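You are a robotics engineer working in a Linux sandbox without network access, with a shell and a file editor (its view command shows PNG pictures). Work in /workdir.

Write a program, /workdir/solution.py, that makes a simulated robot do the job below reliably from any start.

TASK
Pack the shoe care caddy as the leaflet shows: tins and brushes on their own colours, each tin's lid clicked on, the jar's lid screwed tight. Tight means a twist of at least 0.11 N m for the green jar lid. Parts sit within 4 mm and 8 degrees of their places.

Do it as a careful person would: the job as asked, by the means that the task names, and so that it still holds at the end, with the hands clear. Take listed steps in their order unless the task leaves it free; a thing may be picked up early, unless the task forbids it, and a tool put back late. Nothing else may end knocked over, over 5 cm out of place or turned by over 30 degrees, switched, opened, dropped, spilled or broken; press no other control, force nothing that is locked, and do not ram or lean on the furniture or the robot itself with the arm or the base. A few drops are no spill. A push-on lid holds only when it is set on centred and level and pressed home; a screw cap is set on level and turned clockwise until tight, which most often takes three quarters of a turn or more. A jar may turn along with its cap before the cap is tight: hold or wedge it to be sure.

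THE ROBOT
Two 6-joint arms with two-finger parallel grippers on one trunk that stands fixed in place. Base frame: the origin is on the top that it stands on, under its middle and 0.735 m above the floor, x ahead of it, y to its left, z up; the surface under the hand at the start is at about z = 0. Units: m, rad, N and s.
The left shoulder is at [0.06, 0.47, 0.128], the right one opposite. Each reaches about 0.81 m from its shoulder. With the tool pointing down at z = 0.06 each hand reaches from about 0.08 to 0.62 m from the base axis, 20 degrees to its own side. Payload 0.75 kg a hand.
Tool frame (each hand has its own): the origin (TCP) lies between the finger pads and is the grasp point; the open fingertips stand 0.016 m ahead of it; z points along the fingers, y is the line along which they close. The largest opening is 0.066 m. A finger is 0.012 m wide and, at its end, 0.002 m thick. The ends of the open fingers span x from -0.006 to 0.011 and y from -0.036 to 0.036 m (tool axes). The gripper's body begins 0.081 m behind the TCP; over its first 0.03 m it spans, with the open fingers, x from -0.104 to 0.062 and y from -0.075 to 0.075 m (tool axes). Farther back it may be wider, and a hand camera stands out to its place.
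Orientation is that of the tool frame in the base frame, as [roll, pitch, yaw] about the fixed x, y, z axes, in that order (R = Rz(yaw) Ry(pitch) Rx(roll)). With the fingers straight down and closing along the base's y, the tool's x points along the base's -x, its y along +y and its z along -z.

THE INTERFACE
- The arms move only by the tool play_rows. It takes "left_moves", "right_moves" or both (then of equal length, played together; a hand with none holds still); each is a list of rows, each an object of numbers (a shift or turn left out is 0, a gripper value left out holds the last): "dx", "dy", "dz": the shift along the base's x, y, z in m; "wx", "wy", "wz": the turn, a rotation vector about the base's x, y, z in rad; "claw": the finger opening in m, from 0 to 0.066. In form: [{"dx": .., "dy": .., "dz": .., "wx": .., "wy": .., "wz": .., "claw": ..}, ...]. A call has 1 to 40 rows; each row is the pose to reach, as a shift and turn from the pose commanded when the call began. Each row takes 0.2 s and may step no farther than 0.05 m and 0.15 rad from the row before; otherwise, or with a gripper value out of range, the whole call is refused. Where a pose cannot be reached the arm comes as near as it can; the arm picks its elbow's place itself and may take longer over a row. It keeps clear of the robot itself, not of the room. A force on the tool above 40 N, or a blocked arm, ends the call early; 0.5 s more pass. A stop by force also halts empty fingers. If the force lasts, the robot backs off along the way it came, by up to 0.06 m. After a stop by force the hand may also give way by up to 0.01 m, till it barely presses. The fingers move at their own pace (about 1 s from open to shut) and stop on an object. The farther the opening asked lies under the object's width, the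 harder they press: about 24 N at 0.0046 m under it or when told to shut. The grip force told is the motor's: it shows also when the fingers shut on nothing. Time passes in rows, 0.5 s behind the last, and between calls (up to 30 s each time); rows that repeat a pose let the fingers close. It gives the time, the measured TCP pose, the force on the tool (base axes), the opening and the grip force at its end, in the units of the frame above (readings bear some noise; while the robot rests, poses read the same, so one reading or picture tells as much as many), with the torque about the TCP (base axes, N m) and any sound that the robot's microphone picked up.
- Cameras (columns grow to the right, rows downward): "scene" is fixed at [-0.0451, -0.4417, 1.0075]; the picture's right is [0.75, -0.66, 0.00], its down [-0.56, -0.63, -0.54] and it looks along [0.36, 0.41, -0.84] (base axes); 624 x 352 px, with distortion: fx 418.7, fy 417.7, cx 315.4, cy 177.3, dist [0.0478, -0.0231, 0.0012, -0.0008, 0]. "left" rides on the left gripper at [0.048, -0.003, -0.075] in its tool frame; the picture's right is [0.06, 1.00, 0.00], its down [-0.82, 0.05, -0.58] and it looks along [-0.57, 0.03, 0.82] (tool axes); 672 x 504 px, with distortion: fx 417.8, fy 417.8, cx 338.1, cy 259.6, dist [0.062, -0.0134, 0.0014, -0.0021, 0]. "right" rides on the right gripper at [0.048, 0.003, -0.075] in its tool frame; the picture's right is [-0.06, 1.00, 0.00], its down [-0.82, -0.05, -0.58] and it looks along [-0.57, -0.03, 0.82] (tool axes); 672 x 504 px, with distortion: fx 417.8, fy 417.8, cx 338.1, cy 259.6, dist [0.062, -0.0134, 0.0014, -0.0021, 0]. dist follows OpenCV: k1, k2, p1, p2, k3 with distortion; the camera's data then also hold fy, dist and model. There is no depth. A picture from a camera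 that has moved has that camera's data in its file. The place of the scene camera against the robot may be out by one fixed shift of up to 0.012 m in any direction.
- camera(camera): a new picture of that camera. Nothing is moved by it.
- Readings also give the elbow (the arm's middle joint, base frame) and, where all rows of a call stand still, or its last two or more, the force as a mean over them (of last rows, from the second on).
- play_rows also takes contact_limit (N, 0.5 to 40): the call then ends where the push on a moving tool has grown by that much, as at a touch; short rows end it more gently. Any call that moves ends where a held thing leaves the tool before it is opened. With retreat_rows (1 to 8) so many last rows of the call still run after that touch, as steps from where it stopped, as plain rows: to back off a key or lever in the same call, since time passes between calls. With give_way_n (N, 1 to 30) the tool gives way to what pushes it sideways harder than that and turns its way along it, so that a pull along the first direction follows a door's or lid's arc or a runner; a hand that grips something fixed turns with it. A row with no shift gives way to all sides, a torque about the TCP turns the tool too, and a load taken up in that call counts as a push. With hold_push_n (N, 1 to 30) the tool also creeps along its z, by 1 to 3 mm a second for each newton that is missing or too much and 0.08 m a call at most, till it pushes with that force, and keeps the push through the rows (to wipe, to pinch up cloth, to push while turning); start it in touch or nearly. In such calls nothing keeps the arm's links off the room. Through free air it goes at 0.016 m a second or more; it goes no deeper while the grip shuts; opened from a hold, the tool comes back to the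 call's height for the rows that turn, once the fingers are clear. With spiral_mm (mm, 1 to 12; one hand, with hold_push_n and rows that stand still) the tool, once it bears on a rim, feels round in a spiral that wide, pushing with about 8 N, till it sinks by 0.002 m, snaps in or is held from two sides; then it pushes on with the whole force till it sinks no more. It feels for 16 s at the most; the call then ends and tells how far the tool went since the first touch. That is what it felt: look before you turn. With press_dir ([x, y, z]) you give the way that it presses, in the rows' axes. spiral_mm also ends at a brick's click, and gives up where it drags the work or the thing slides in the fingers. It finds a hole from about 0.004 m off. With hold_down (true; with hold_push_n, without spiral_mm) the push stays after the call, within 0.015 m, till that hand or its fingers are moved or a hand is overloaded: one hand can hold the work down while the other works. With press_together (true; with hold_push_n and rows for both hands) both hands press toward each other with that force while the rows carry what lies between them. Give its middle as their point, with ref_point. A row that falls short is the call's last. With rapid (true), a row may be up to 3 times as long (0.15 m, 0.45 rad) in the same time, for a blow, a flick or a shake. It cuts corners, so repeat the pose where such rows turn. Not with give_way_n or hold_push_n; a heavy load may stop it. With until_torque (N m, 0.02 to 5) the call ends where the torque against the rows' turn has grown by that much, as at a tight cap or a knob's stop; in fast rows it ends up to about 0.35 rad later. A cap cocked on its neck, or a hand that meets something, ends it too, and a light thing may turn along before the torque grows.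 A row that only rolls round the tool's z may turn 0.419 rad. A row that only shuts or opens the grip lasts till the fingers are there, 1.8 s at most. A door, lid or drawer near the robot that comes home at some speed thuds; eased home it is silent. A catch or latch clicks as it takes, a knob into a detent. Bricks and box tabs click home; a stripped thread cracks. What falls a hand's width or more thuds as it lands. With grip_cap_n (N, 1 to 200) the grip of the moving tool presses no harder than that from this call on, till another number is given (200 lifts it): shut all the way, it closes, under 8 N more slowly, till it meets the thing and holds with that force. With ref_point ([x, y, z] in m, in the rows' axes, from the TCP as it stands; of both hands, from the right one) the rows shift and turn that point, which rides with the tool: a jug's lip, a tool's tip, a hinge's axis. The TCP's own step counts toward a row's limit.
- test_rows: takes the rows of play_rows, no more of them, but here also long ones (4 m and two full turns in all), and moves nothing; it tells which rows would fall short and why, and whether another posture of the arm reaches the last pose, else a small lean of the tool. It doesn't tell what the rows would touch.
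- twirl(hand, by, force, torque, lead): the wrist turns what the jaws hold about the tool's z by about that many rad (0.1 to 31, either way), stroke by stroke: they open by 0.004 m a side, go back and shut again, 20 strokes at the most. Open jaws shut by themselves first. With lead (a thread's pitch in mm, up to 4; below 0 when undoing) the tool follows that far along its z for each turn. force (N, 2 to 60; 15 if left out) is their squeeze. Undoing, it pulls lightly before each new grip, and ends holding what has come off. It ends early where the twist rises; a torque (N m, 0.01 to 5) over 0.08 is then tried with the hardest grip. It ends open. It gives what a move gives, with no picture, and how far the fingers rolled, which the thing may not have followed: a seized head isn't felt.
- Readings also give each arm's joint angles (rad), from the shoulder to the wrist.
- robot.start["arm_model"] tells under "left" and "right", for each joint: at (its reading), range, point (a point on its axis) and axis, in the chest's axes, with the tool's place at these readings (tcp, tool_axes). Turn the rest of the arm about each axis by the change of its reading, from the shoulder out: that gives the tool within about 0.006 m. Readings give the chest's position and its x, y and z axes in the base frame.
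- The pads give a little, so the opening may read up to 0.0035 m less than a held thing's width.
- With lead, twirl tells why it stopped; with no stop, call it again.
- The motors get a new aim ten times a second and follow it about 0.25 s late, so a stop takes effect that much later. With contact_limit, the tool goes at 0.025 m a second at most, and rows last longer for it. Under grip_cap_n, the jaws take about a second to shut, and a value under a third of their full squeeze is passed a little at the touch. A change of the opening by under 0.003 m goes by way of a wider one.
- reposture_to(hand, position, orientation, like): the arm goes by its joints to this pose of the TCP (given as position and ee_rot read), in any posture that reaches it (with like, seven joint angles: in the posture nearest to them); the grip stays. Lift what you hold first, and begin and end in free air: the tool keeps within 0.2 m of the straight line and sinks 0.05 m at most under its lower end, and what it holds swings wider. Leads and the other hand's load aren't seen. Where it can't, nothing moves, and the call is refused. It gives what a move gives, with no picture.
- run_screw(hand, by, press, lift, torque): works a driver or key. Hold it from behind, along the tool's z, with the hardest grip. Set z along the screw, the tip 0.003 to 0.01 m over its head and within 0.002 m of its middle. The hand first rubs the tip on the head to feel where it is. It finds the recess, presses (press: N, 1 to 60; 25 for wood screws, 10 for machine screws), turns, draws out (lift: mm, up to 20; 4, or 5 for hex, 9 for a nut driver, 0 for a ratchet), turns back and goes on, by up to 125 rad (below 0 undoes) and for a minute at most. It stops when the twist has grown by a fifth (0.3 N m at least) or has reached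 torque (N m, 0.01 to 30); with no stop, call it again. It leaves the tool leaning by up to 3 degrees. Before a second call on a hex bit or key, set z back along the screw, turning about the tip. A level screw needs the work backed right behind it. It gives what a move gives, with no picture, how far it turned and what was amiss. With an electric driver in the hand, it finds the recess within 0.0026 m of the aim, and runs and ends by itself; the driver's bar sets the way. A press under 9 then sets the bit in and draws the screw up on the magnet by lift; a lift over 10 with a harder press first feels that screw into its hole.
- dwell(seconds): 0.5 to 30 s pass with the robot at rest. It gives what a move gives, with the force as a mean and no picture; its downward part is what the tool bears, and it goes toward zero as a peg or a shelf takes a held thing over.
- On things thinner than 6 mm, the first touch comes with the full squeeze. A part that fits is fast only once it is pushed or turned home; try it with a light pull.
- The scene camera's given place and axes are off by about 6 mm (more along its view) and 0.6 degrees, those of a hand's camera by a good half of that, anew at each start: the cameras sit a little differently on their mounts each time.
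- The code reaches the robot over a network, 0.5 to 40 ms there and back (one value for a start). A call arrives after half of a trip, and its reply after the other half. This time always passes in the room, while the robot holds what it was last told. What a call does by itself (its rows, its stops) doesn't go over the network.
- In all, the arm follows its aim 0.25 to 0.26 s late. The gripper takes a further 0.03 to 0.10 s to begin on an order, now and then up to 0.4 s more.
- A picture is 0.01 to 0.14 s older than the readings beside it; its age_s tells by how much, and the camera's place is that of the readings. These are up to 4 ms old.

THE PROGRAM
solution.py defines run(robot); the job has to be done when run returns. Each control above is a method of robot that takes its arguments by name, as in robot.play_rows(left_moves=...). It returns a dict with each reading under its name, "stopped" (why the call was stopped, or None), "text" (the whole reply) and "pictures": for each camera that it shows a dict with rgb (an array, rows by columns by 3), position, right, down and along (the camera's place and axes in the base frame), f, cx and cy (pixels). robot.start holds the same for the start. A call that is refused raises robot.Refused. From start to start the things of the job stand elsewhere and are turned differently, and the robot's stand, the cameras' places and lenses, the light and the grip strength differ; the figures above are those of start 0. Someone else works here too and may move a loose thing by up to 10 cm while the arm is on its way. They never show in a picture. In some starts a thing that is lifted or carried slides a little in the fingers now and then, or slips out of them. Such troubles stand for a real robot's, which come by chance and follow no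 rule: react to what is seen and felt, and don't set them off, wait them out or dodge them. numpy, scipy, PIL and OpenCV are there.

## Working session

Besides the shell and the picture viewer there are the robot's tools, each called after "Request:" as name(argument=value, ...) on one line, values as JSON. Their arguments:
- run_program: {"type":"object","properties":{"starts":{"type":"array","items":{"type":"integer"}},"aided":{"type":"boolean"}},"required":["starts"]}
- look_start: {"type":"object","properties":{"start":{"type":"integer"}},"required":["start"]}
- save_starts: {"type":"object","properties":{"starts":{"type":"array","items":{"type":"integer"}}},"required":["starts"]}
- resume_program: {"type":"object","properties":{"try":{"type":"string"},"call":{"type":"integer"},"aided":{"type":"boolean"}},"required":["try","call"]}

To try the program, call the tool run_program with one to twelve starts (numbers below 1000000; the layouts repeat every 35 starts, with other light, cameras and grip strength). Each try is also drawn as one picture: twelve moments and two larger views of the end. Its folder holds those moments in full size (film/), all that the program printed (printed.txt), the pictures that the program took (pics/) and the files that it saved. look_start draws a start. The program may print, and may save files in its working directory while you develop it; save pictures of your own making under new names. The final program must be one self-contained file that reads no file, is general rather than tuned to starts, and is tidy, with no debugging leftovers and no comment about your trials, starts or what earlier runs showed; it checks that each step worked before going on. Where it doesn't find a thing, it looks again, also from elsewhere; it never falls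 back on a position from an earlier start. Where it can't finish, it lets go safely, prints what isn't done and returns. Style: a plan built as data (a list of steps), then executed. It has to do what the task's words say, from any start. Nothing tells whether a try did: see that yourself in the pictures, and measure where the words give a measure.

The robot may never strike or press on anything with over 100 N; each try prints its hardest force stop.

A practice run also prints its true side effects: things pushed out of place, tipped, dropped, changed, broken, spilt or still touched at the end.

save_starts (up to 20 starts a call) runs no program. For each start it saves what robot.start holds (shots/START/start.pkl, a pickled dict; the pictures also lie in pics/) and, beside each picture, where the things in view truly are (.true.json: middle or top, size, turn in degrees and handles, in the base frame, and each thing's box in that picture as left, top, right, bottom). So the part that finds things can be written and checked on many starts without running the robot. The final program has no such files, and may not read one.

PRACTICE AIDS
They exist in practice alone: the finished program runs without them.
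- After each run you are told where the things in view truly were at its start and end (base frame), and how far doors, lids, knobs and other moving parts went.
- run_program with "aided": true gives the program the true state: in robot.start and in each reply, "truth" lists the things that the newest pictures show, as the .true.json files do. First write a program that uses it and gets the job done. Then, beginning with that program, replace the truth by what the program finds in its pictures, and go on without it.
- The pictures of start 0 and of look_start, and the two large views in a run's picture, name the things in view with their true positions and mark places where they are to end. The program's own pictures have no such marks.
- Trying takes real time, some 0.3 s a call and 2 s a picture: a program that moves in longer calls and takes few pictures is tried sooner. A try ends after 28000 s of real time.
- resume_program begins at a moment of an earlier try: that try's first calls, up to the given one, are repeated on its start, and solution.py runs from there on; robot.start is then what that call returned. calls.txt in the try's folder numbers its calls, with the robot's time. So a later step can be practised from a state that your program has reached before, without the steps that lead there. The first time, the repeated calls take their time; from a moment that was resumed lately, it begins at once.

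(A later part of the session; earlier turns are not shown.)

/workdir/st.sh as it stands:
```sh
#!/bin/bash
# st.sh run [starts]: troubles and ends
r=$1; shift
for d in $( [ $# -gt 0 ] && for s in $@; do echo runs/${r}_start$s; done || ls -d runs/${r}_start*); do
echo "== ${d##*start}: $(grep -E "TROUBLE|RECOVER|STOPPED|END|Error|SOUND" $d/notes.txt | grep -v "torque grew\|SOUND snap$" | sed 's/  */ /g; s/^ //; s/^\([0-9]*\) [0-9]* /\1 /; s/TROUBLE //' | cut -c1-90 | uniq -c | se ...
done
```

Request:
run_program(starts=[38,39,41,43,44,49,50,52,71,99], aided=true)

```text
start 38: the program ran to its end; ended at 1399 s after 541 calls; force stops 0; side effects: none; picture: runs/023_start38/film.png
truly, at the start (base frame, m): red wax tin middle [0.298, 0.499, 0.015], turned 68.0 degrees; blue wax tin middle [0.552, 0.307, 0.011], turned 56.0 degrees; yellow wax tin middle [0.467, 0.495, 0.016], turned -60.0 degrees; shoe cream jar middle [0.622, 0.39, 0.025], turned 8.0 degrees; black travel brush middle [0.2, -0.197, 0.024], turned -141.0 degrees; beige travel brush middle [0.483, -0.378, 0.025], turned 163.0 degrees; dauber brush middle [0.534, -0.224, 0.052], turned 20.0 degrees; dauber brush middle [0.228, -0.359, 0.06], turned 66.0 degrees; pocket horn middle [0.449, -0.299, 0.072], turned -90.0 degrees; suede eraser middle [0.221, -0.112, 0.037], turned -32.0 degrees; proofing stick middle [0.225, -0.289, 0.047], turned 152.0 degrees; red wax lid middle [0.201, 0.348, 0.011], turned -82.0 degrees; blue wax lid middle [0.257, 0.268, 0.013], turned 22.0 degrees; yellow wax lid middle [0.201, 0.079, 0.011], turned 152.0 degrees; green jar lid middle [0.32, 0.364, 0.015], turned -6.0 degrees; drying block middle [0.452, -0.243, 0.023], turned -90.0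 degrees
truly, at the end (base frame, m): red wax tin middle [0.299, 0.158, 0.033], turned -45.0 degrees; blue wax tin middle [0.299, 0.083, 0.033], turned -61.0 degrees; yellow wax tin middle [0.299, 0.008, 0.033], turned 163.0 degrees; shoe cream jar middle [0.299, -0.073, 0.047], turned -91.0 degrees; black travel brush middle [0.369, 0.121, 0.039], turned 90.0 degrees; beige travel brush middle [0.369, -0.035, 0.039], turned -90.0 degrees; dauber brush middle [0.433, 0.112, 0.074], turned 20.0 degrees; dauber brush middle [0.434, 0.17, 0.074], turned 105.0 degrees; pocket horn middle [0.497, 0.065, 0.011], turned 147.0 degrees; suede eraser middle [0.433, -0.018, 0.051], turned -90.0 degrees; proofing stick middle [0.433, -0.084, 0.061], turned -106.0 degrees; red wax lid middle [0.299, 0.158, 0.042], turned 70.0 degrees; blue wax lid middle [0.298, 0.083, 0.042], turned 138.0 degrees; yellow wax lid middle [0.299, 0.008, 0.042], turned -81.0 degrees; green jar lid middle [0.299, -0.073, 0.067], turned -21.0 degrees; drying block middle [0.451, -0.243, 0.023], turned -91.0 degrees
Not done: place horn

start 39: the program ran to its end; ended at 2242 s after 820 calls; force stops 0; side effects: none; picture: runs/023_start39/film.png
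truly, at the start (base frame, m): red wax tin middle [0.6, 0.362, 0.011], turned -142.0 degrees; blue wax tin middle [0.212, 0.044, 0.019], turned -138.0 degrees; yellow wax tin middle [0.375, 0.438, 0.019], turned 89.0 degrees; shoe cream jar middle [0.509, 0.46, 0.033], turned -113.0 degrees; black travel brush middle [0.346, -0.21, 0.025], turned 35.0 degrees; beige travel brush middle [0.22, -0.314, 0.025], turned -108.0 degrees; dauber brush middle [0.554, -0.224, 0.052], turned 52.0 degrees; dauber brush middle [0.353, -0.415, 0.052], turned -58.0 degrees; pocket horn middle [0.449, -0.299, 0.072], turned -90.0 degrees; suede eraser middle [0.421, -0.384, 0.037], turned 18.0 degrees; proofing stick middle [0.344, -0.308, 0.047], turned 61.0 degrees; red wax lid middle [0.279, 0.383, 0.013], turned 144.0 degrees; blue wax lid middle [0.265, 0.546, 0.005], turned 60.0 degrees; yellow wax lid middle [0.449, 0.334, 0.013], turned 172.0 degrees; green jar lid middle [0.374, 0.348, 0.015], turned 10.0 degrees; shoe care caddy middle [0.358, 0.042, 0.031], turned -90.0 degrees
truly, at the end (base frame, m): red wax tin middle [0.298, 0.158, 0.033], turned 48.0 degrees; blue wax tin middle [0.298, 0.083, 0.033], turned 126.0 degrees; yellow wax tin middle [0.299, 0.008, 0.033], turned 159.0 degrees; shoe cream jar middle [0.299, -0.073, 0.047], turned 89.0 degrees; black travel brush middle [0.369, 0.119, 0.039], turned -90.0 degrees; beige travel brush middle [0.368, -0.037, 0.039], turned -90.0 degrees; dauber brush middle [0.433, 0.111, 0.074], turned -10.0 degrees; dauber brush middle [0.434, 0.17, 0.074], turned -60.0 degrees; pocket horn middle [0.455, -0.269, 0.041], turned 60.0 degrees; suede eraser middle [0.433, -0.018, 0.051], turned -90.0 degrees; proofing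 stick middle [0.433, -0.084, 0.061], turned -93.0 degrees; red wax lid middle [0.299, 0.158, 0.042], turned -153.0 degrees; blue wax lid middle [0.298, 0.083, 0.041], turned -135.0 degrees; yellow wax lid middle [0.299, 0.008, 0.041], turned 180.0 degrees; green jar lid middle [0.299, -0.073, 0.067], turned -20.0 degrees; drying block middle [0.452, -0.243, 0.023], turned -90.0 degrees
Not done: place horn

start 41: the program ran to its end; ended at 1284 s after 498 calls; force stops 0; side effects: none; picture: runs/023_start41/film.png
truly, at the start (base frame, m): red wax tin middle [0.449, 0.28, 0.019], turned 94.0 degrees; blue wax tin middle [0.253, 0.266, 0.019], turned 125.0 degrees; yellow wax tin middle [0.146, 0.177, 0.016], turned -45.0 degrees; shoe cream jar middle [0.339, 0.213, 0.033], turned 144.0 degrees; black travel brush middle [0.195, -0.278, 0.025], turned -16.0 degrees; beige travel brush middle [0.314, -0.268, 0.025], turned -88.0 degrees; dauber brush middle [0.468, -0.284, 0.06], turned 35.0 degrees; dauber brush middle [0.18, -0.435, 0.06], turned -52.0 degrees; pocket horn middle [0.399, -0.349, 0.072], turned -90.0 degrees; suede eraser middle [0.166, -0.196, 0.037], turned -36.0 degrees; proofing stick middle [0.523, -0.383, 0.013], turned 91.0 degrees; red wax lid middle [0.411, 0.385, 0.013], turned 30.0 degrees; blue wax lid middle [0.22, 0.41, 0.013], turned -102.0 degrees; yellow wax lid middle [0.149, 0.327, 0.011], turned 89.0 degrees; green jar lid middle [0.445, 0.218, 0.015], turned -2.0 degrees; drying block middle [0.402, -0.293, 0.023], turned -90.0 degrees
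truly, at the end (base frame, m): red wax tin middle [0.248, 0.107, 0.033], turned 22.0 degrees; blue wax tin middle [0.248, 0.032, 0.033], turned 94.0 degrees; yellow wax tin middle [0.249, -0.043, 0.033], turned 101.0 degrees; shoe cream jar middle [0.249, -0.124, 0.047], turned 89.0 degrees; black travel brush middle [0.319, 0.069, 0.039], turned -90.0 degrees; beige travel brush middle [0.318, -0.088, 0.039], turned 90.0 degrees; dauber brush middle [0.383, 0.119, 0.074], turned 23.0 degrees; dauber brush middle [0.383, 0.061, 0.074], turned 123.0 degrees; pocket horn middle [0.381, 0.0, 0.082], turned -89.0 degrees; suede eraser middle [0.382, -0.069, 0.051], turned 90.0 degrees; proofing stick middle [0.383, -0.134, 0.061], turned -161.0 degrees; red wax lid middle [0.248, 0.107, 0.041], turned -169.0 degrees; blue wax lid middle [0.248, 0.033, 0.042], turned 26.0 degrees; yellow wax lid middle [0.249, -0.043, 0.041], turned -74.0 degrees; green jar lid middle [0.249, -0.124, 0.069], turned 19.0 degrees; drying block middle [0.402, -0.293, 0.023], turned -90.0 degrees

start 43: the program ran to its end; ended at 1183 s after 467 calls; force stops 0; side effects: none; picture: runs/023_start43/film.png
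truly, at the start (base frame, m): red wax tin middle [0.411, 0.444, 0.019], turned 158.0 degrees; blue wax tin middle [0.403, 0.569, 0.011], turned 150.0 degrees; yellow wax tin middle [0.237, 0.441, 0.019], turned 135.0 degrees; shoe cream jar middle [0.457, 0.26, 0.033], turned -153.0 degrees; black travel brush middle [0.292, -0.218, 0.025], turned -88.0 degrees; beige travel brush middle [0.204, -0.36, 0.025], turned -41.0 degrees; dauber brush middle [0.379, -0.152, 0.06], turned -45.0 degrees; dauber brush middle [0.31, -0.323, 0.06], turned -131.0 degrees; pocket horn middle [0.449, -0.299, 0.072], turned -90.0 degrees; suede eraser middle [0.511, -0.203, 0.037], turned -134.0 degrees; red wax lid middle [0.202, 0.144, 0.012], turned -107.0 degrees; blue wax lid middle [0.201, 0.316, 0.011], turned -115.0 degrees; yellow wax lid middle [0.299, 0.264, 0.013], turned -60.0 degrees; green jar lid middle [0.532, 0.381, 0.013], turned 105.0 degrees; shoe care caddy middle [0.358, 0.042, 0.031], turned -90.0 degrees; blue work board middle [0.367, 0.042, 0.004], turned -90.0 degrees
truly, at the end (base frame, m): red wax tin middle [0.298, 0.158, 0.033], turned 162.0 degrees; blue wax tin middle [0.299, 0.083, 0.033], turned 63.0 degrees; yellow wax tin middle [0.297, 0.006, 0.033], turned -54.0 degrees; shoe cream jar middle [0.298, -0.074, 0.047], turned -90.0 degrees; black travel brush middle [0.369, 0.12, 0.039], turned -90.0 degrees; beige travel brush middle [0.368, -0.037, 0.039], turned -90.0 degrees; dauber brush middle [0.433, 0.111, 0.074], turned -139.0 degrees; dauber brush middle [0.433, 0.17, 0.074], turned -142.0 degrees; pocket horn middle [0.431, 0.049, 0.082], turned -90.0 degrees; suede eraser middle [0.433, -0.019, 0.051], turned -91.0 degrees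; proofing stick middle [0.432, -0.084, 0.061], turned -67.0 degrees; red wax lid middle [0.299, 0.158, 0.042], turned 27.0 degrees; blue wax lid middle [0.299, 0.083, 0.042], turned 21.0 degrees; yellow wax lid middle [0.297, 0.006, 0.042], turned -158.0 degrees; green jar lid middle [0.298, -0.074, 0.067], turned -120.0 degrees; drying block middle [0.451, -0.243, 0.023], turned -91.0 degrees

start 44: the program ran to its end; ended at 1480 s after 584 calls; force stops 1, the hardest at 40 N; side effects: none; picture: runs/023_start44/film.png
truly, at the start (base frame, m): red wax tin middle [0.319, 0.575, 0.011], turned 99.0 degrees; blue wax tin middle [0.214, 0.316, 0.019], turned -117.0 degrees; yellow wax tin middle [0.192, 0.134, 0.016], turned 13.0 degrees; shoe cream jar middle [0.428, 0.316, 0.033], turned 131.0 degrees; black travel brush middle [0.345, -0.193, 0.025], turned -171.0 degrees; beige travel brush middle [0.211, -0.353, 0.025], turned -154.0 degrees; dauber brush middle [0.315, -0.413, 0.052], turned 84.0 degrees; dauber brush middle [0.42, -0.45, 0.01], turned -174.0 degrees; pocket horn middle [0.449, -0.299, 0.072], turned -90.0 degrees; suede eraser middle [0.571, -0.302, 0.01], turned -81.0 degrees; proofing stick middle [0.514, -0.229, 0.047], turned -166.0 degrees; red wax lid middle [0.563, 0.328, 0.005], turned 39.0 degrees; blue wax lid middle [0.378, 0.458, 0.013], turned -90.0 degrees; yellow wax lid middle [0.331, 0.324, 0.013], turned -93.0 degrees; green jar lid middle [0.477, 0.411, 0.015], turned -96.0 degrees; shoe care caddy middle [0.358, 0.042, 0.031], turned -90.0 degrees
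truly, at the end (base frame, m): red wax tin middle [0.3, 0.157, 0.033], turned -47.0 degrees; blue wax tin middle [0.299, 0.082, 0.033], turned -2.0 degrees; yellow wax tin middle [0.299, 0.007, 0.033], turned -36.0 degrees; shoe cream jar middle [0.299, -0.074, 0.047], turned -92.0 degrees; black travel brush middle [0.369, 0.12, 0.039], turned 90.0 degrees; beige travel brush middle [0.369, -0.037, 0.039], turned 90.0 degrees; dauber brush middle [0.434, 0.168, 0.074], turned -1.0 degrees; dauber brush middle [0.434, 0.111, 0.074], turned -110.0 degrees; pocket horn middle [0.432, 0.048, 0.082], turned -90.0 degrees; suede eraser middle [0.434, -0.02, 0.051], turned -89.0 degrees; proofing stick middle [0.433, -0.085, 0.061], turned 94.0 degrees; red wax lid middle [0.3, 0.157, 0.042], turned 43.0 degrees; blue wax lid middle [0.299, 0.082, 0.041], turned 168.0 degrees; yellow wax lid middle [0.299, 0.007, 0.041], turned 85.0 degrees; green jar lid middle [0.299, -0.074, 0.067], turned -154.0 degrees; drying block middle [0.452, -0.243, 0.023], turned -90.0 degrees

start 49: the program ran to its end; ended at 1514 s after 580 calls; force stops 0; side effects: none; picture: runs/023_start49/film.png
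truly, at the start (base frame, m): red wax tin middle [0.531, 0.407, 0.018], turned 128.0 degrees; blue wax tin middle [0.191, 0.151, 0.016], turned 38.0 degrees; yellow wax tin middle [0.433, 0.401, 0.019], turned -89.0 degrees; shoe cream jar middle [0.565, 0.302, 0.025], turned -107.0 degrees; black travel brush middle [0.198, -0.17, 0.023], turned 104.0 degrees; beige travel brush middle [0.364, -0.218, 0.025], turned -88.0 degrees; dauber brush middle [0.386, -0.387, 0.06], turned -35.0 degrees; dauber brush middle [0.56, -0.239, 0.052], turned 156.0 degrees; pocket horn middle [0.449, -0.299, 0.072], turned -90.0 degrees; suede eraser middle [0.292, -0.435, 0.01], turned 136.0 degrees; proofing stick middle [0.472, -0.358, 0.047], turned -23.0 degrees; red wax lid middle [0.226, 0.37, 0.013], turned -172.0 degrees; blue wax lid middle [0.345, 0.326, 0.013], turned -110.0 degrees; yellow wax lid middle [0.339, 0.533, 0.005], turned 16.0 degrees; green jar lid middle [0.505, 0.184, 0.015], turned 147.0 degrees; shoe care caddy middle [0.358, 0.042, 0.031], turned -90.0 degrees
truly, at the end (base frame, m): red wax tin middle [0.298, 0.157, 0.033], turned -47.0 degrees; blue wax tin middle [0.299, 0.08, 0.033], turned 34.0 degrees; yellow wax tin middle [0.299, 0.007, 0.033], turned 29.0 degrees; shoe cream jar middle [0.299, -0.073, 0.047], turned -92.0 degrees; black travel brush middle [0.369, 0.12, 0.039], turned -90.0 degrees; beige travel brush middle [0.368, -0.037, 0.039], turned 90.0 degrees; dauber brush middle [0.433, 0.111, 0.074], turned 179.0 degrees; dauber brush middle [0.433, 0.17, 0.074], turned -79.0 degrees; pocket horn middle [0.431, 0.05, 0.082], turned -89.0 degrees; suede eraser middle [0.432, -0.019, 0.051], turned -90.0 degrees; proofing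 stick middle [0.432, -0.085, 0.061], turned 93.0 degrees; red wax lid middle [0.298, 0.157, 0.042], turned -133.0 degrees; blue wax lid middle [0.299, 0.081, 0.042], turned 92.0 degrees; yellow wax lid middle [0.299, 0.007, 0.042], turned 100.0 degrees; green jar lid middle [0.299, -0.073, 0.067], turned -23.0 degrees; drying block middle [0.451, -0.243, 0.023], turned -90.0 degrees

start 50: the program ran to its end; ended at 1188 s after 464 calls; force stops 0; side effects: none; picture: runs/023_start50/film.png
truly, at the start (base frame, m): red wax tin middle [0.44, 0.493, 0.011], turned 33.0 degrees; blue wax tin middle [0.351, 0.199, 0.019], turned 137.0 degrees; yellow wax tin middle [0.163, 0.313, 0.019], turned -103.0 degrees; shoe cream jar middle [0.557, 0.263, 0.025], turned -40.0 degrees; black travel brush middle [0.326, -0.488, 0.021], turned -44.0 degrees; beige travel brush middle [0.158, -0.261, 0.025], turned -60.0 degrees; dauber brush middle [0.24, -0.281, 0.06], turned -25.0 degrees; dauber brush middle [0.453, -0.293, 0.06], turned 38.0 degrees; pocket horn middle [0.399, -0.349, 0.072], turned -90.0 degrees; suede eraser middle [0.324, -0.33, 0.037], turned -167.0 degrees; proofing stick middle [0.329, -0.267, 0.047], turned -149.0 degrees; red wax lid middle [0.279, 0.293, 0.013], turned 24.0 degrees; blue wax lid middle [0.208, 0.503, 0.005], turned -74.0 degrees; yellow wax lid middle [0.474, 0.385, 0.013], turned 80.0 degrees; green jar lid middle [0.443, 0.243, 0.015], turned 62.0 degrees; shoe care caddy middle [0.308, -0.008, 0.031], turned -90.0 degrees
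truly, at the end (base frame, m): red wax tin middle [0.249, 0.107, 0.033], turned 150.0 degrees; blue wax tin middle [0.248, 0.033, 0.033], turned -76.0 degrees; yellow wax tin middle [0.249, -0.043, 0.033], turned 51.0 degrees; shoe cream jar middle [0.249, -0.123, 0.047], turned -92.0 degrees; black travel brush middle [0.318, 0.068, 0.039], turned 90.0 degrees; beige travel brush middle [0.32, -0.087, 0.039], turned -90.0 degrees; dauber brush middle [0.383, 0.119, 0.074], turned 155.0 degrees; dauber brush middle [0.382, 0.062, 0.074], turned 13.0 degrees; pocket horn middle [0.382, -0.001, 0.082], turned -90.0 degrees; suede eraser middle [0.382, -0.069, 0.051], turned 90.0 degrees; proofing stick middle [0.382, -0.135, 0.061], turned -53.0 degrees; red wax lid middle [0.249, 0.107, 0.042], turned 79.0 degrees; blue wax lid middle [0.248, 0.033, 0.042], turned 124.0 degrees; yellow wax lid middle [0.249, -0.043, 0.042], turned -152.0 degrees; green jar lid middle [0.249, -0.123, 0.067], turned -174.0 degrees; drying block middle [0.401, -0.293, 0.023], turned -90.0 degrees

start 52: the program ran to its end; ended at 2152 s after 733 calls; force stops 0; side effects: none; picture: runs/023_start52/film.png
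truly, at the start (base frame, m): red wax tin middle [0.354, 0.212, 0.019], turned 155.0 degrees; blue wax tin middle [0.591, 0.366, 0.011], turned -62.0 degrees; yellow wax tin middle [0.452, 0.113, 0.019], turned -103.0 degrees; shoe cream jar middle [0.317, 0.379, 0.033], turned -71.0 degrees; black travel brush middle [0.5, -0.354, 0.017], turned 88.0 degrees; beige travel brush middle [0.283, -0.262, 0.025], turned -175.0 degrees; dauber brush middle [0.457, -0.217, 0.06], turned 9.0 degrees; dauber brush middle [0.147, -0.159, 0.052], turned 124.0 degrees; pocket horn middle [0.399, -0.349, 0.072], turned -90.0 degrees; suede eraser middle [0.159, -0.273, 0.037], turned -53.0 degrees; proofing stick middle [0.278, -0.502, 0.039], turned 74.0 degrees; red wax lid middle [0.372, 0.453, 0.009], turned -76.0 degrees; blue wax lid middle [0.214, 0.34, 0.013], turned -39.0 degrees; yellow wax lid middle [0.236, 0.443, 0.01], turned 10.0 degrees; green jar lid middle [0.401, 0.352, 0.015], turned 166.0 degrees; shoe care caddy middle [0.308, -0.008, 0.031], turned -90.0 degrees
truly, at the end (base frame, m): red wax tin middle [0.248, 0.107, 0.033], turned 81.0 degrees; blue wax tin middle [0.249, 0.031, 0.033], turned 118.0 degrees; yellow wax tin middle [0.249, -0.042, 0.033], turned -166.0 degrees; shoe cream jar middle [0.249, -0.123, 0.047], turned -92.0 degrees; black travel brush middle [0.32, 0.069, 0.039], turned -90.0 degrees; beige travel brush middle [0.318, -0.087, 0.039], turned 90.0 degrees; dauber brush middle [0.384, 0.061, 0.074], turned -74.0 degrees; dauber brush middle [0.383, 0.119, 0.074], turned -16.0 degrees; pocket horn middle [0.381, -0.001, 0.082], turned -90.0 degrees; suede eraser middle [0.383, -0.069, 0.051], turned 90.0 degrees; proofing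 stick middle [0.382, -0.134, 0.061], turned 32.0 degrees; red wax lid middle [0.248, 0.107, 0.041], turned -8.0 degrees; blue wax lid middle [0.249, 0.031, 0.042], turned 97.0 degrees; yellow wax lid middle [0.249, -0.043, 0.042], turned 169.0 degrees; green jar lid middle [0.249, -0.123, 0.067], turned 138.0 degrees; drying block middle [0.402, -0.293, 0.023], turned -90.0 degrees

start 71: the program ran to its end; ended at 1333 s after 504 calls; force stops 0; side effects: none; picture: runs/023_start71/film.png
truly, at the start (base frame, m): red wax tin middle [0.218, 0.479, 0.019], turned 78.0 degrees; blue wax tin middle [0.443, 0.419, 0.019], turned 9.0 degrees; yellow wax tin middle [0.211, 0.273, 0.019], turned -16.0 degrees; shoe cream jar middle [0.55, 0.326, 0.028], turned 180.0 degrees; black travel brush middle [0.292, -0.218, 0.025], turned -88.0 degrees; beige travel brush middle [0.196, -0.327, 0.023], turned 67.0 degrees; dauber brush middle [0.152, -0.071, 0.01], turned 96.0 degrees; dauber brush middle [0.304, -0.33, 0.06], turned 152.0 degrees; pocket horn middle [0.449, -0.299, 0.072], turned -90.0 degrees; suede eraser middle [0.175, -0.148, 0.014], turned -133.0 degrees; proofing stick middle [0.5, -0.071, 0.047], turned -100.0 degrees; red wax lid middle [0.376, 0.25, 0.013], turned 0.0 degrees; blue wax lid middle [0.425, 0.548, 0.005], turned 140.0 degrees; yellow wax lid middle [0.272, 0.373, 0.013], turned -149.0 degrees; green jar lid middle [0.538, 0.432, 0.012], turned -39.0 degrees; drying block middle [0.452, -0.243, 0.023], turned -90.0 degrees
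truly, at the end (base frame, m): red wax tin middle [0.298, 0.158, 0.033], turned 25.0 degrees; blue wax tin middle [0.298, 0.083, 0.033], turned 24.0 degrees; yellow wax tin middle [0.299, 0.008, 0.033], turned -25.0 degrees; shoe cream jar middle [0.298, -0.072, 0.047], turned 88.0 degrees; black travel brush middle [0.368, 0.119, 0.039], turned 90.0 degrees; beige travel brush middle [0.368, -0.036, 0.039], turned -91.0 degrees; dauber brush middle [0.432, 0.17, 0.074], turned -138.0 degrees; dauber brush middle [0.431, 0.112, 0.074], turned 41.0 degrees; pocket horn middle [0.4, -0.301, 0.029], turned -114.0 degrees; suede eraser middle [0.432, -0.018, 0.051], turned 88.0 degrees; proofing stick middle [0.432, -0.084, 0.061], turned -104.0 degrees; red wax lid middle [0.298, 0.158, 0.042], turned 109.0 degrees; blue wax lid middle [0.298, 0.083, 0.041], turned 146.0 degrees; yellow wax lid middle [0.299, 0.008, 0.042], turned 106.0 degrees; green jar lid middle [0.298, -0.072, 0.067], turned 74.0 degrees; drying block middle [0.451, -0.244, 0.023], turned -91.0 degrees
Not done: place horn

start 99: the program ran to its end; ended at 1303 s after 496 calls; force stops 0; side effects: none; picture: runs/023_start99/film.png
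truly, at the start (base frame, m): red wax tin middle [0.384, 0.472, 0.019], turned 103.0 degrees; blue wax tin middle [0.237, 0.36, 0.019], turned -178.0 degrees; yellow wax tin middle [0.255, 0.258, 0.019], turned -132.0 degrees; shoe cream jar middle [0.338, 0.276, 0.033], turned 65.0 degrees; black travel brush middle [0.189, -0.269, 0.025], turned -86.0 degrees; beige travel brush middle [0.298, -0.26, 0.025], turned -158.0 degrees; dauber brush middle [0.105, 0.011, 0.01], turned 64.0 degrees; pocket horn middle [0.399, -0.299, 0.072], turned -90.0 degrees; suede eraser middle [0.207, -0.365, 0.037], turned 46.0 degrees; proofing stick middle [0.117, -0.328, 0.013], turned 74.0 degrees; red wax lid middle [0.148, 0.101, 0.011], turned 90.0 degrees; blue wax lid middle [0.243, 0.494, 0.01], turned -168.0 degrees; yellow wax lid middle [0.16, 0.196, 0.013], turned -63.0 degrees; green jar lid middle [0.599, 0.34, 0.007], turned 160.0 degrees; drying block middle [0.402, -0.243, 0.023], turned -90.0 degrees
truly, at the end (base frame, m): red wax tin middle [0.248, 0.157, 0.033], turned -59.0 degrees; blue wax tin middle [0.248, 0.082, 0.033], turned 149.0 degrees; yellow wax tin middle [0.25, 0.007, 0.033], turned 47.0 degrees; shoe cream jar middle [0.249, -0.074, 0.047], turned -2.0 degrees; black travel brush middle [0.319, 0.119, 0.039], turned -90.0 degrees; beige travel brush middle [0.318, -0.036, 0.039], turned 90.0 degrees; dauber brush middle [0.382, 0.169, 0.074], turned -90.0 degrees; dauber brush middle [0.382, 0.111, 0.074], turned 51.0 degrees; pocket horn middle [0.381, 0.049, 0.082], turned -90.0 degrees; suede eraser middle [0.382, -0.019, 0.051], turned 90.0 degrees; proofing stick middle [0.382, -0.085, 0.061], turned 87.0 degrees; red wax lid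 middle [0.248, 0.157, 0.041], turned -150.0 degrees; blue wax lid middle [0.248, 0.082, 0.042], turned 140.0 degrees; yellow wax lid middle [0.25, 0.007, 0.042], turned -17.0 degrees; green jar lid middle [0.249, -0.074, 0.067], turned -81.0 degrees; drying block middle [0.401, -0.243, 0.023], turned -90.0 degrees
```

```bash
cd /workdir && ./st.sh 023 | cut -c1-220 | head -150
```

```text
== 38: 165 STOPPED stopped in row 6 (right hand): the held thing left the tool; the commanded pos;165 stopped in row 6 (right hand): the held thing left the tool; the commanded pose is now;172 horn is out of reach;176 ho
== 39: 123 STOPPED stopped in row 9 (right hand): the held thing left the tool; the commanded pos;123 stopped in row 9 (right hand): the held thing left the tool; the commanded pose is now;129 horn is out of reach;133 ho
== 41: 154 horn is not where it was;162 horn is not where it was;167 horn is out of reach;498 END cpu 100.36; 
== 43: 467 END cpu 81.37; 
== 44: 137 second dauber does not go in;208 STOPPED stopped in row 13 (right hand): the held thing left the tool; the commanded po;208 stopped in row 13 (right hand): the held thing left the tool; the commanded pose is n
== 49: 323 blue tin is not where it was;580 END cpu 108.53; 
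== 50: 464 END cpu 82.91; 
== 52: 230 black brush is not where it was;334 black brush is not to be found;441 black brush is not to be found;640 STOPPED stopped in row 10 (left hand): the held thing left the tool; the commanded pos;640 stopped in r
== 71: 141 STOPPED stopped in row 8 (right hand): the held thing left the tool; the commanded pos;141 stopped in row 8 (right hand): the held thing left the tool; the commanded pose is now;147 horn is out of reach;151 ho
== 99: 185 stick is out of reach;189 stick is out of reach;193 stick is out of reach;197 stick is out of reach;243 STOPPED stopped in row 13 (right hand): the held thing left the tool; the commanded po;243 stopped in row
```

```bash
cd /workdir && wc -l src/*.py && cat build.sh && ls tries 2>/dev/null | tail -5; ls
```

```text
    86 src/a_math.py
   251 src/b_arm.py
    31 src/c00_paints.py
   125 src/c0_shapes.py
    99 src/c1_room.py
   174 src/d_models.py
   245 src/e_vision.py
   184 src/f_find.py
   257 src/g_cell.py
   300 src/h_pack.py
   226 src/i_job.py
  1978 total
#!/bin/bash
# usage: build.sh [extra files]  -> lib.py (sources only) and solution.py (sources + extras)
cd /workdir
: > lib.py
for f in src/*.py; do cat $f >> lib.py; printf '\n\n' >> lib.py; done
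if [ $# -gt 0 ]; then cat lib.py "$@" > solution.py; fi
__pycache__
an1.py
b1.py
bak
build.sh
bundle.py
c1.py
c2.py
c3.py
c4.py
c5.py
c6.py
c7.py
c8.py
c9.py
cal1.txt
cal2.pkl
cal3.pkl
cam.py
camerr.py
crops.py
data.py
dev.py
dev0.py
devlog.py
devx.py
dump.py
e1.py
ed.py
edges.py
errm.py
errm2.py
errm3.py
exp1.py
exp2.py
exp3.py
exp4.py
exp5.py
exp6.py
exp7.py
exp8.py
exp9.py
f1.py
f10.py
f11.py
f2.py
f3.py
f4.py
f5.py
f6.py
f7.py
f8.py
f9.py
fake.py
fitcal.py
fric.py
fric2.py
g1.py
g2.py
g3.py
g4.py
h1.py
h2.py
h3.py
j1.py
j2.py
j3.py
k1.py
kin.py
lay.py
lf.py
lib.py
ls_v.py
nl.sh
nt.sh
p1.py
p2.py
p3.py
p4.py
p5.py
paintpix.pkl
paintpix2.pkl
par.sh
pics
pix.npy
poses.pkl
pv.py
r1.py
r2.py
rp.py
rt.py
rt2.py
runs
sc.py
sc2.py
sh.py
shots
solution.py
src
st.sh
start0
t1.py
t2.py
t3.py
t_brush.py
t_daub.py
t_horn.py
t_jar.py
tn.py
tools.py
truth_all.json
tune.py
v
views.pkl
vm.py
vw.py
```

```bash
cd /workdir && cat src/h_pack.py
```

```text
# ---------------------------------------------------------------- handling things

LIFT, HOVER, ENTRY = 0.045, 0.006, 0.005
RELAY_COST = 0.9
THREAD = 4.5 * MM
SEATED = spread([MM, MM, 1.5 * MM], 0.02)


def squared(kind, frame):
    """A round thing's pose, turned about its own axis till its y is level."""
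    if kind.turns < ROUND or frame[2, 2] > 0.999:
        return frame
    return frame @ pose(axes=about(Z, np.arctan2(frame[2, 1], frame[2, 0])))


def misfit(thing, frame, goal):
    """The shift of a thing's foot and the turn that would bring it to its goal, or to the nearest twin of that."""
    twists = twist_between(frame, goal @ thing.kind.twins)
    twist = twists[size(twists[:, 3:]).argmin()]
    if thing.kind.turns == ROUND:
        twist[3:] -= (twist[3:] @ goal[:3, 2]) * goal[:3, 2]
    return twist


def likeliest(knocks):
    """Where a pocket most likely is, given where a thing met its rim, and how that tilted it in the fingers."""
    offsets = np.mgrid[-3:3.1:0.25, -3:3.1:0.25, 0:1].reshape(3, -1).T * MM
    chance = np.exp(-(size(offsets) / (1.6 * MM)) ** 2)
    for place, tilt in knocks:
        away = offsets - place * [1, 1, 0]
        chance *= 1 - 0.6 * np.exp(-(size(away) / (0.8 * MM)) ** 2)
        if size(tilt) > 0.015:
            chance *= 1 + 0.7 * np.tanh(away @ unit(np.cross(tilt, Z)) / MM)
    return offsets[chance.argmax()]


def resting(view, thing, others):
    """Fits a standing thing in a close view. Where that fits as well, it is taken to sit at home or to rest level."""
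    shape, frame = thing.shape, thing.frame
    free = follow_up(view, shape, frame, spread([3 * MM, 3 * MM, 1.5 * MM], [0.04, 0.04, 0.06]),
                     spread([0.012, 0.012, 0.002], [0.06, 0.06, 0.15]), others, carry(frame, shape.middle[None])[0])
    miss, change = misfit(thing, free.frame, thing.home), twist_between(frame, free.frame)
    if size(miss[:3]) < 0.018 and size(miss[3:]) < 0.3:
        rests = [(nudge(free.frame, miss), SEATED), (nudge(frame, misfit(thing, frame, thing.home) * [1, 1, 0, 1, 1, 1]), SEATED)]
    else:
        rests = [(frame, LEVEL), (nudge(frame, change * [1, 1, 0, 0, 0, 1]), LEVEL), (laid_flat(thing.kind, free.frame), LEVEL)]
    free.merit -= 0.07
    return max([Sighting([view], shape, *rest, others, CLOSE) for rest in rests] + [free],
               key=lambda sighting: sighting.merit)


class Handler(Cell):
    """Plans how a thing gets to its place, takes it and sets it down."""

    def costs(self, arm, thing, frames, lift, grips, widths):
        """What it costs to take or leave a thing at each pose by each grip, and the tool's best pose for that."""
        tools = frames[:, None, None] @ thing.kind.twins[:, None] @ grips
        lean = np.arccos(np.clip(-tools[..., 2, 2], -1, 1))
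        roll = np.abs(tools[..., 2, 1])
        cost = np.where((lean < 1.65) & (roll < (0.45 if thing.kind.turns == ROUND else 0.9)), lean ** 2, np.inf)
        for width in np.unique(widths):
            pick = np.isfinite(cost) & (widths == width)
            if not pick.any():
                continue
            q = arm.solve(np.stack([tools[pick], shifted(tools[pick], lift * Z), tools[pick] @ pose(-STANDOFF * Z)], 1))
            extra = np.where(np.ptp(q, axis=1).max(1) < 0.9, strain(arm, q).max(1), np.inf)
            able = np.isfinite(extra)
            if able.any():
                gaps = self.gaps(arm, q[able].reshape(-1, 6), hand_balls(width), thing, parked=True)
                gaps = gaps.reshape(able.sum(), 3, -1).min(1)
                extra[able] += np.where(gaps.min(1) > 0, 0.5 * (np.maximum(1 - gaps / 0.016, 0) ** 2).sum(1), np.inf)
            cost[pick] += extra
        for failed in (tool for owner, tool in self.shunned if owner is arm):
            cost += 1.5 * np.exp(-size(twist_between(failed, tools) / np.repeat([0.025, 0.4], 3)) ** 2)
        return cost.min(1), np.take_along_axis(tools, cost.argmin(1)[:, None, :, None, None], 1)[:, 0]

    def spots(self, thing, near, rests=None, count=9):
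        """Poses in which a thing may be put down for a while: on clear, level ground between the arms or near by."""
        shape, kind = thing.shape, thing.kind
        places = np.mgrid[-0.27:0.2:0.015, -0.48:0.48:0.02, 0:1].reshape(3, -1).T
        places[:, 2] = floor_at(places)
        bodies = self.furniture()[1:] + self.standing(thing)
        room = np.min([other.height(carry(inverse(frame), places + height * Z))
                       for other, frame in bodies if other is not CADDY for height in (0.005, 0.025)]
                      + [part.height(places * [1, 1, 0] + 0.028 * Z) for part in CADDY.solids[1:]], 0)
        brink = np.abs(np.maximum(MAT.corners.min(0) - places, places - MAT.corners.max(0))[:, :2].max(1))
        frames = []
        for rest in rests or kind.rests[kind.rests[:, 2, 2] > -0.5][kind is HORN:]:
            body = (shape.corners - shape.middle) @ rest.T
            span, foot = (size(part[:, :2]).max() for part in (body, body[body[:, 2] < body[:, 2].min() + 3 * MM]))
            cost = np.where((room > span + 0.01) & (brink > foot + 0.006), -4 * np.minimum(room - span, 0.06), np.inf)
            cost += np.minimum(np.abs(places[:, 1]), 0.1 + size(places - near) / 2) + np.abs(places[:, 0] + 0.17) / 3
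            yaws = max(12 // kind.turns, 1) if rest[2, 2] > 0.999 else 12
            axes = about(Z, np.arange(yaws) * 30 * DEG) @ rest
            for _ in range(count if yaws < 12 else count // 2):
                if np.isfinite(cost.min()):
                    place = places[cost.argmin()]
                    frames += list(pose(place - body[:, 2].min() * Z - axes @ shape.middle, axes))
                    cost[size(places - place) < 0.06] = np.inf
        return np.array(frames).reshape(-1, 4, 4)

    def first_leg(self, thing, aside=False):
        """The start of the cheapest way home, direct or with stops: arm, width, the tool's pose, and the stop if any."""
        kind = thing.kind

        def both(frames, lift, room=TAKING):
            parts = [self.costs(arm, thing, frames, lift, kind.grips, gape(kind.widths, room)) for arm in self.arms]
            return np.hstack([cost + kind.costs for cost, _ in parts]), np.hstack([tools for _, tools in parts])

        (take,), (tools,) = both(thing.frame[None], LIFT)
        (leave,), _ = both(thing.entry[None], thing.depth + 0.012, LEAVING)
        direct = leave + (np.inf if aside else 0)
        total, stop = take + direct, [None] * len(take)
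        spots = self.spots(thing, at(thing.frame)) if total.min() > RELAY_COST + 0.4 else []
        spots = spots[size(at(spots) - at(thing.frame)) > 0.1] if aside else spots
        if len(spots):
            stay = both(spots, LIFT)[0]
            onward = leave
            for _ in range(3):
                via = stay + (stay + onward).min(1, keepdims=True) + RELAY_COST
                onward = np.minimum(leave, via.min(0))
            onward = np.minimum(direct, via.min(0))
            total = take + onward
            stop = [None if direct[grip] <= onward[grip] else spots[via[:, grip].argmin()] for grip in range(len(take))]
        if np.isinf(total.min()) and kind.topple is not None and thing.frame[2, 2] < 0.5:
            spots = shifted(self.spots(thing, at(thing.frame), [kind.topple]), 8 * MM * Z)
            if len(spots):
                stay = both(spots, LIFT, LEAVING)[0]
                total, stop = take + stay.min(0), spots[stay.argmin(0)]
        grip = total.argmin()
        if not np.isfinite(total[grip]):
            return None
        return self.arms[grip // len(kind.grips)], kind.widths[grip % len(kind.grips)], tools[grip], stop[grip], total[grip]

    def refit(self, arm, thing):
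        """Looks at a standing thing from close by and corrects its pose; gives it up if it is not there."""
        view, others = self.look(arm, thing), self.screens(thing)
        seen = resting(view, thing, others)
        note('refit', thing, view, seen, thing.frame)
        moved = size(at(seen.frame) - at(thing.frame)) > 4 * MM
        if seen.share < (0.7 if seen.odds < -0.5 else 0.55 if moved else 0.35):
            thing.lose()
        else:
            thing.frame = seen.frame

    def refit_held(self, arm):
        """Looks at the held thing and corrects how it sits in the fingers; returns its pose."""
        thing = arm.held
        if not arm.gripping:
            raise Trouble(thing.name + ' is not in the fingers')
        view, tool = self.look(arm), arm.tool()
        axes, slide = np.kron(np.eye(2), axes_of(tool)), max(6 * MM, 0.2 * thing.shape.reach)
        doubt, wide = (axes @ spread([shift, 0.5 * MM, shift], [0.02, turn, 0.02]) @ axes.T
                       for shift, turn in ((2 * MM, 0.08), (slide, 0.25)))
        seen = follow_up(view, thing.shape, tool @ arm.grip, doubt, wide, self.screens(), carry(tool, PAD[None])[0])
        note('held', thing, view, seen, tool @ arm.grip)
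        arm.grip = inverse(tool) @ seen.frame
        return seen.frame

    def approach(self, arm, thing, tool, opening):
        """Brings the tool to a pose at a thing, as corrected by a last look; returns the corrected pose."""
        hold = inverse(thing.frame) @ tool
        self.tried, arm.sounds = [(arm, tool)], ''
        self.park(self.other(arm))
        self.travel(arm, arm.solve(tool @ pose(-STANDOFF * Z)), opening)
        self.refit(arm, thing)
        change = np.ones(6) if thing.frame is None else misfit(thing, tool @ inverse(hold), thing.frame)
        if size(change[:3]) > 0.012 or size(change[3:]) > 0.2:
            self.tried = []
            thing.lose()
            raise Trouble(thing.name + ' is not where it was')
        tool = nudge(tool @ inverse(hold), change) @ hold
        self.glide(arm, tool @ pose(-0.016 * Z))
        landing = Landing(arm, -0.016 * tool[:3, 2])
        for _ in range(4):
            landing.go(tool)
            if size(at(tool) - at(arm.tool())) < 2 * MM:
                break
            landing.ended_at(arm.tool())
        note('at grip', twist_between(tool, arm.tool()) * 1e3)
        if size(at(tool) - at(arm.tool())) > 4 * MM:
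            raise Trouble('the hand does not get to the ' + thing.name)
        return tool

    def take(self, arm, thing, width, tool):
        hold = inverse(thing.frame) @ tool
        tool = self.approach(arm, thing, tool, gape(width, TAKING))
        arm.claw(0, grip_cap_n=200)
        slip = twist_between(tool, arm.tool())
        closing = tool[:3, 1]
        centred = nudge(tool, np.r_[(slip[:3] @ closing) * closing, slip[3:] - (slip[3:] @ closing) * closing])
        arm.held, arm.width, arm.grip = thing, width, inverse(arm.tool()) @ centred @ inverse(hold)
        thing.lose()
        note('closed', arm.opening * 1e3, width * 1e3, arm.reply[arm.side + '_grip_force'])
        if not arm.gripping:
            raise Trouble(thing.name + ' is not in the fingers')
        self.glide(arm, shifted(arm.tool(), LIFT * Z))

    def lower(self, arm, landing, goal, height, touching):
        """Brings the held thing down to this height over its goal; returns what is then seen to be amiss."""
        frame, hold = arm.tool() @ arm.grip, inverse(arm.grip)
        aim = nudge(frame, misfit(arm.held, frame, shifted(goal, height * Z)))
        landing.go(aim @ hold)
        if touching:
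            self.touched()
        miss = misfit(arm.held, self.refit_held(arm), goal)
        error = twist_between(aim, arm.tool() @ inverse(hold)) * ([1, 1, 0, 0, 0, 1] if touching else 1)
        landing.ended_at(nudge(aim, error) @ hold)
        note('  lower', height * 1e3, 'miss', miss * 1e3, 'arm', error[:3] * 1e3)
        return miss

    def sink(self, arm, goal, miss):
        """Lowers the held thing to its goal, a short way at a time, as long as it follows; returns the way left."""
        left = -miss[2]
        for step in range(4):
            if left < 1.2 * MM or 'snap' in arm.sounds:
                break
            self.glide(arm, shifted(arm.tool(), -min(left + 2 * MM, 0.015) * Z), 3 * MM, touching=True)
            self.touched()
            before, left = left, -misfit(arm.held, self.refit_held(arm), goal)[2]
            note('  down', misfit(arm.held, arm.tool() @ arm.grip, goal) * 1e3)
            if step and before - left < 2 * MM:
                break
        return left

    def leaving(self, arm, frames, depth):
        """What it costs to leave the held thing at each pose, and the tool's pose there."""
        width = gape(np.array([arm.width]), LEAVING)
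        cost, tools = self.costs(arm, arm.held, shifted(frames, 2.5 * MM * Z), depth + 0.01, inverse(arm.grip)[None], width)
        return cost[:, 0], tools[:, 0]

    def bring(self, arm, goal, depth):
        """Carries the held thing to above its goal, anew if it has slid in the fingers."""
        for _ in range(3):
            (cost,), (tool,) = self.leaving(arm, goal[None], depth)
            if not np.isfinite(cost):
                raise Trouble('the grip does not suit the place')
            self.tried, grip = self.tried[:1] + [(arm, tool)], arm.grip
            self.travel(arm, arm.solve(shifted(tool, (depth + 0.022) * Z)))
            self.refit_held(arm)
            if size(twist_between(grip, arm.grip)[3:]) < 0.15:
                return

    def set_down(self, arm, goal, depth):
        """Sets the held thing on its goal, which lies so deep under a rim; where it meets the rim, it tries beside."""
        self.bring(arm, goal, depth)
        thing, first_grip = arm.held, arm.grip
        landing, miss, knocks, arm.sounds = Landing(arm, 0.016 * Z), np.ones(6), [], ''
        for _ in range(16):
            offset = likeliest(knocks)
            for _ in range(3):
                if size(miss[:2]) < 3.5 * MM and size(miss[3:]) < 0.05:
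                    break
                miss = self.lower(arm, landing, goal, depth + HOVER, False)
            grip = arm.grip
            miss = self.lower(arm, landing, shifted(goal, offset), max(depth - ENTRY, -1.5 * MM), True)
            miss[:3] -= offset
            if -miss[2] < depth - 1.5 * MM or not depth:
                if self.sink(arm, goal, miss) < max(3 * MM, depth - 0.012) or not depth:
                    return
            if 'snap' in arm.sounds:
                return
            knocks.append((-miss[:3], axes_of(arm.tool()) @ twist_between(grip, arm.grip)[3:]))
            miss = misfit(thing, arm.tool() @ arm.grip, goal)
            if size(twist_between(first_grip, arm.grip)[3:]) > 0.3:
                break
        raise Trouble(thing.name + ' does not go in')

    def let_go(self, arm):
        thing = arm.held
        thing.frame, arm.held = arm.tool() @ arm.grip, None
        arm.claw(gape(arm.width, LEAVING))
        self.withdraw(arm, thing)

    def put_away(self, arm):
        """Puts the held thing down wherever its grip allows; at worst in a pose that it will not keep, or from a height."""
        thing = arm.held
        self.glide(arm, shifted(arm.tool(), (thing.depth + 0.015) * Z))
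        self.refit_held(arm)
        askew = [tool_axes() @ axes_of(arm.grip)]
        for rests, height in ((None, 0), (None, 0.005), (askew, 0), (askew, 0.01), (askew, 0.025)):
            spots = shifted(self.spots(thing, at(arm.tool()), rests), height * Z)
            cost = self.leaving(arm, spots, 0)[0]
            if np.isfinite(cost).any():
                self.set_down(arm, spots[cost.argmin()], 0)
                return self.let_go(arm)
        raise Trouble('no room for the ' + thing.name)

    def withdraw(self, arm, thing):
        """Backs off a thing and sees how it stands; a lid that was heard to snap is home."""
        self.glide(arm, arm.tool() @ pose(-STANDOFF * Z))
        if thing.under is not None and 'snap' in arm.sounds:
            thing.frame, thing.packed, thing.fast = thing.home, True, True
        else:
            self.refit(arm, thing)

    def at_home(self, thing):
        miss = misfit(thing, thing.frame, thing.home)
        sunk = THREAD if thing.kind is JAR_LID else 0
        return size(miss[:2]) < 4 * MM and -3.5 * MM < miss[2] < 3.5 * MM + sunk and size(miss[3:]) < 6 * DEG
```

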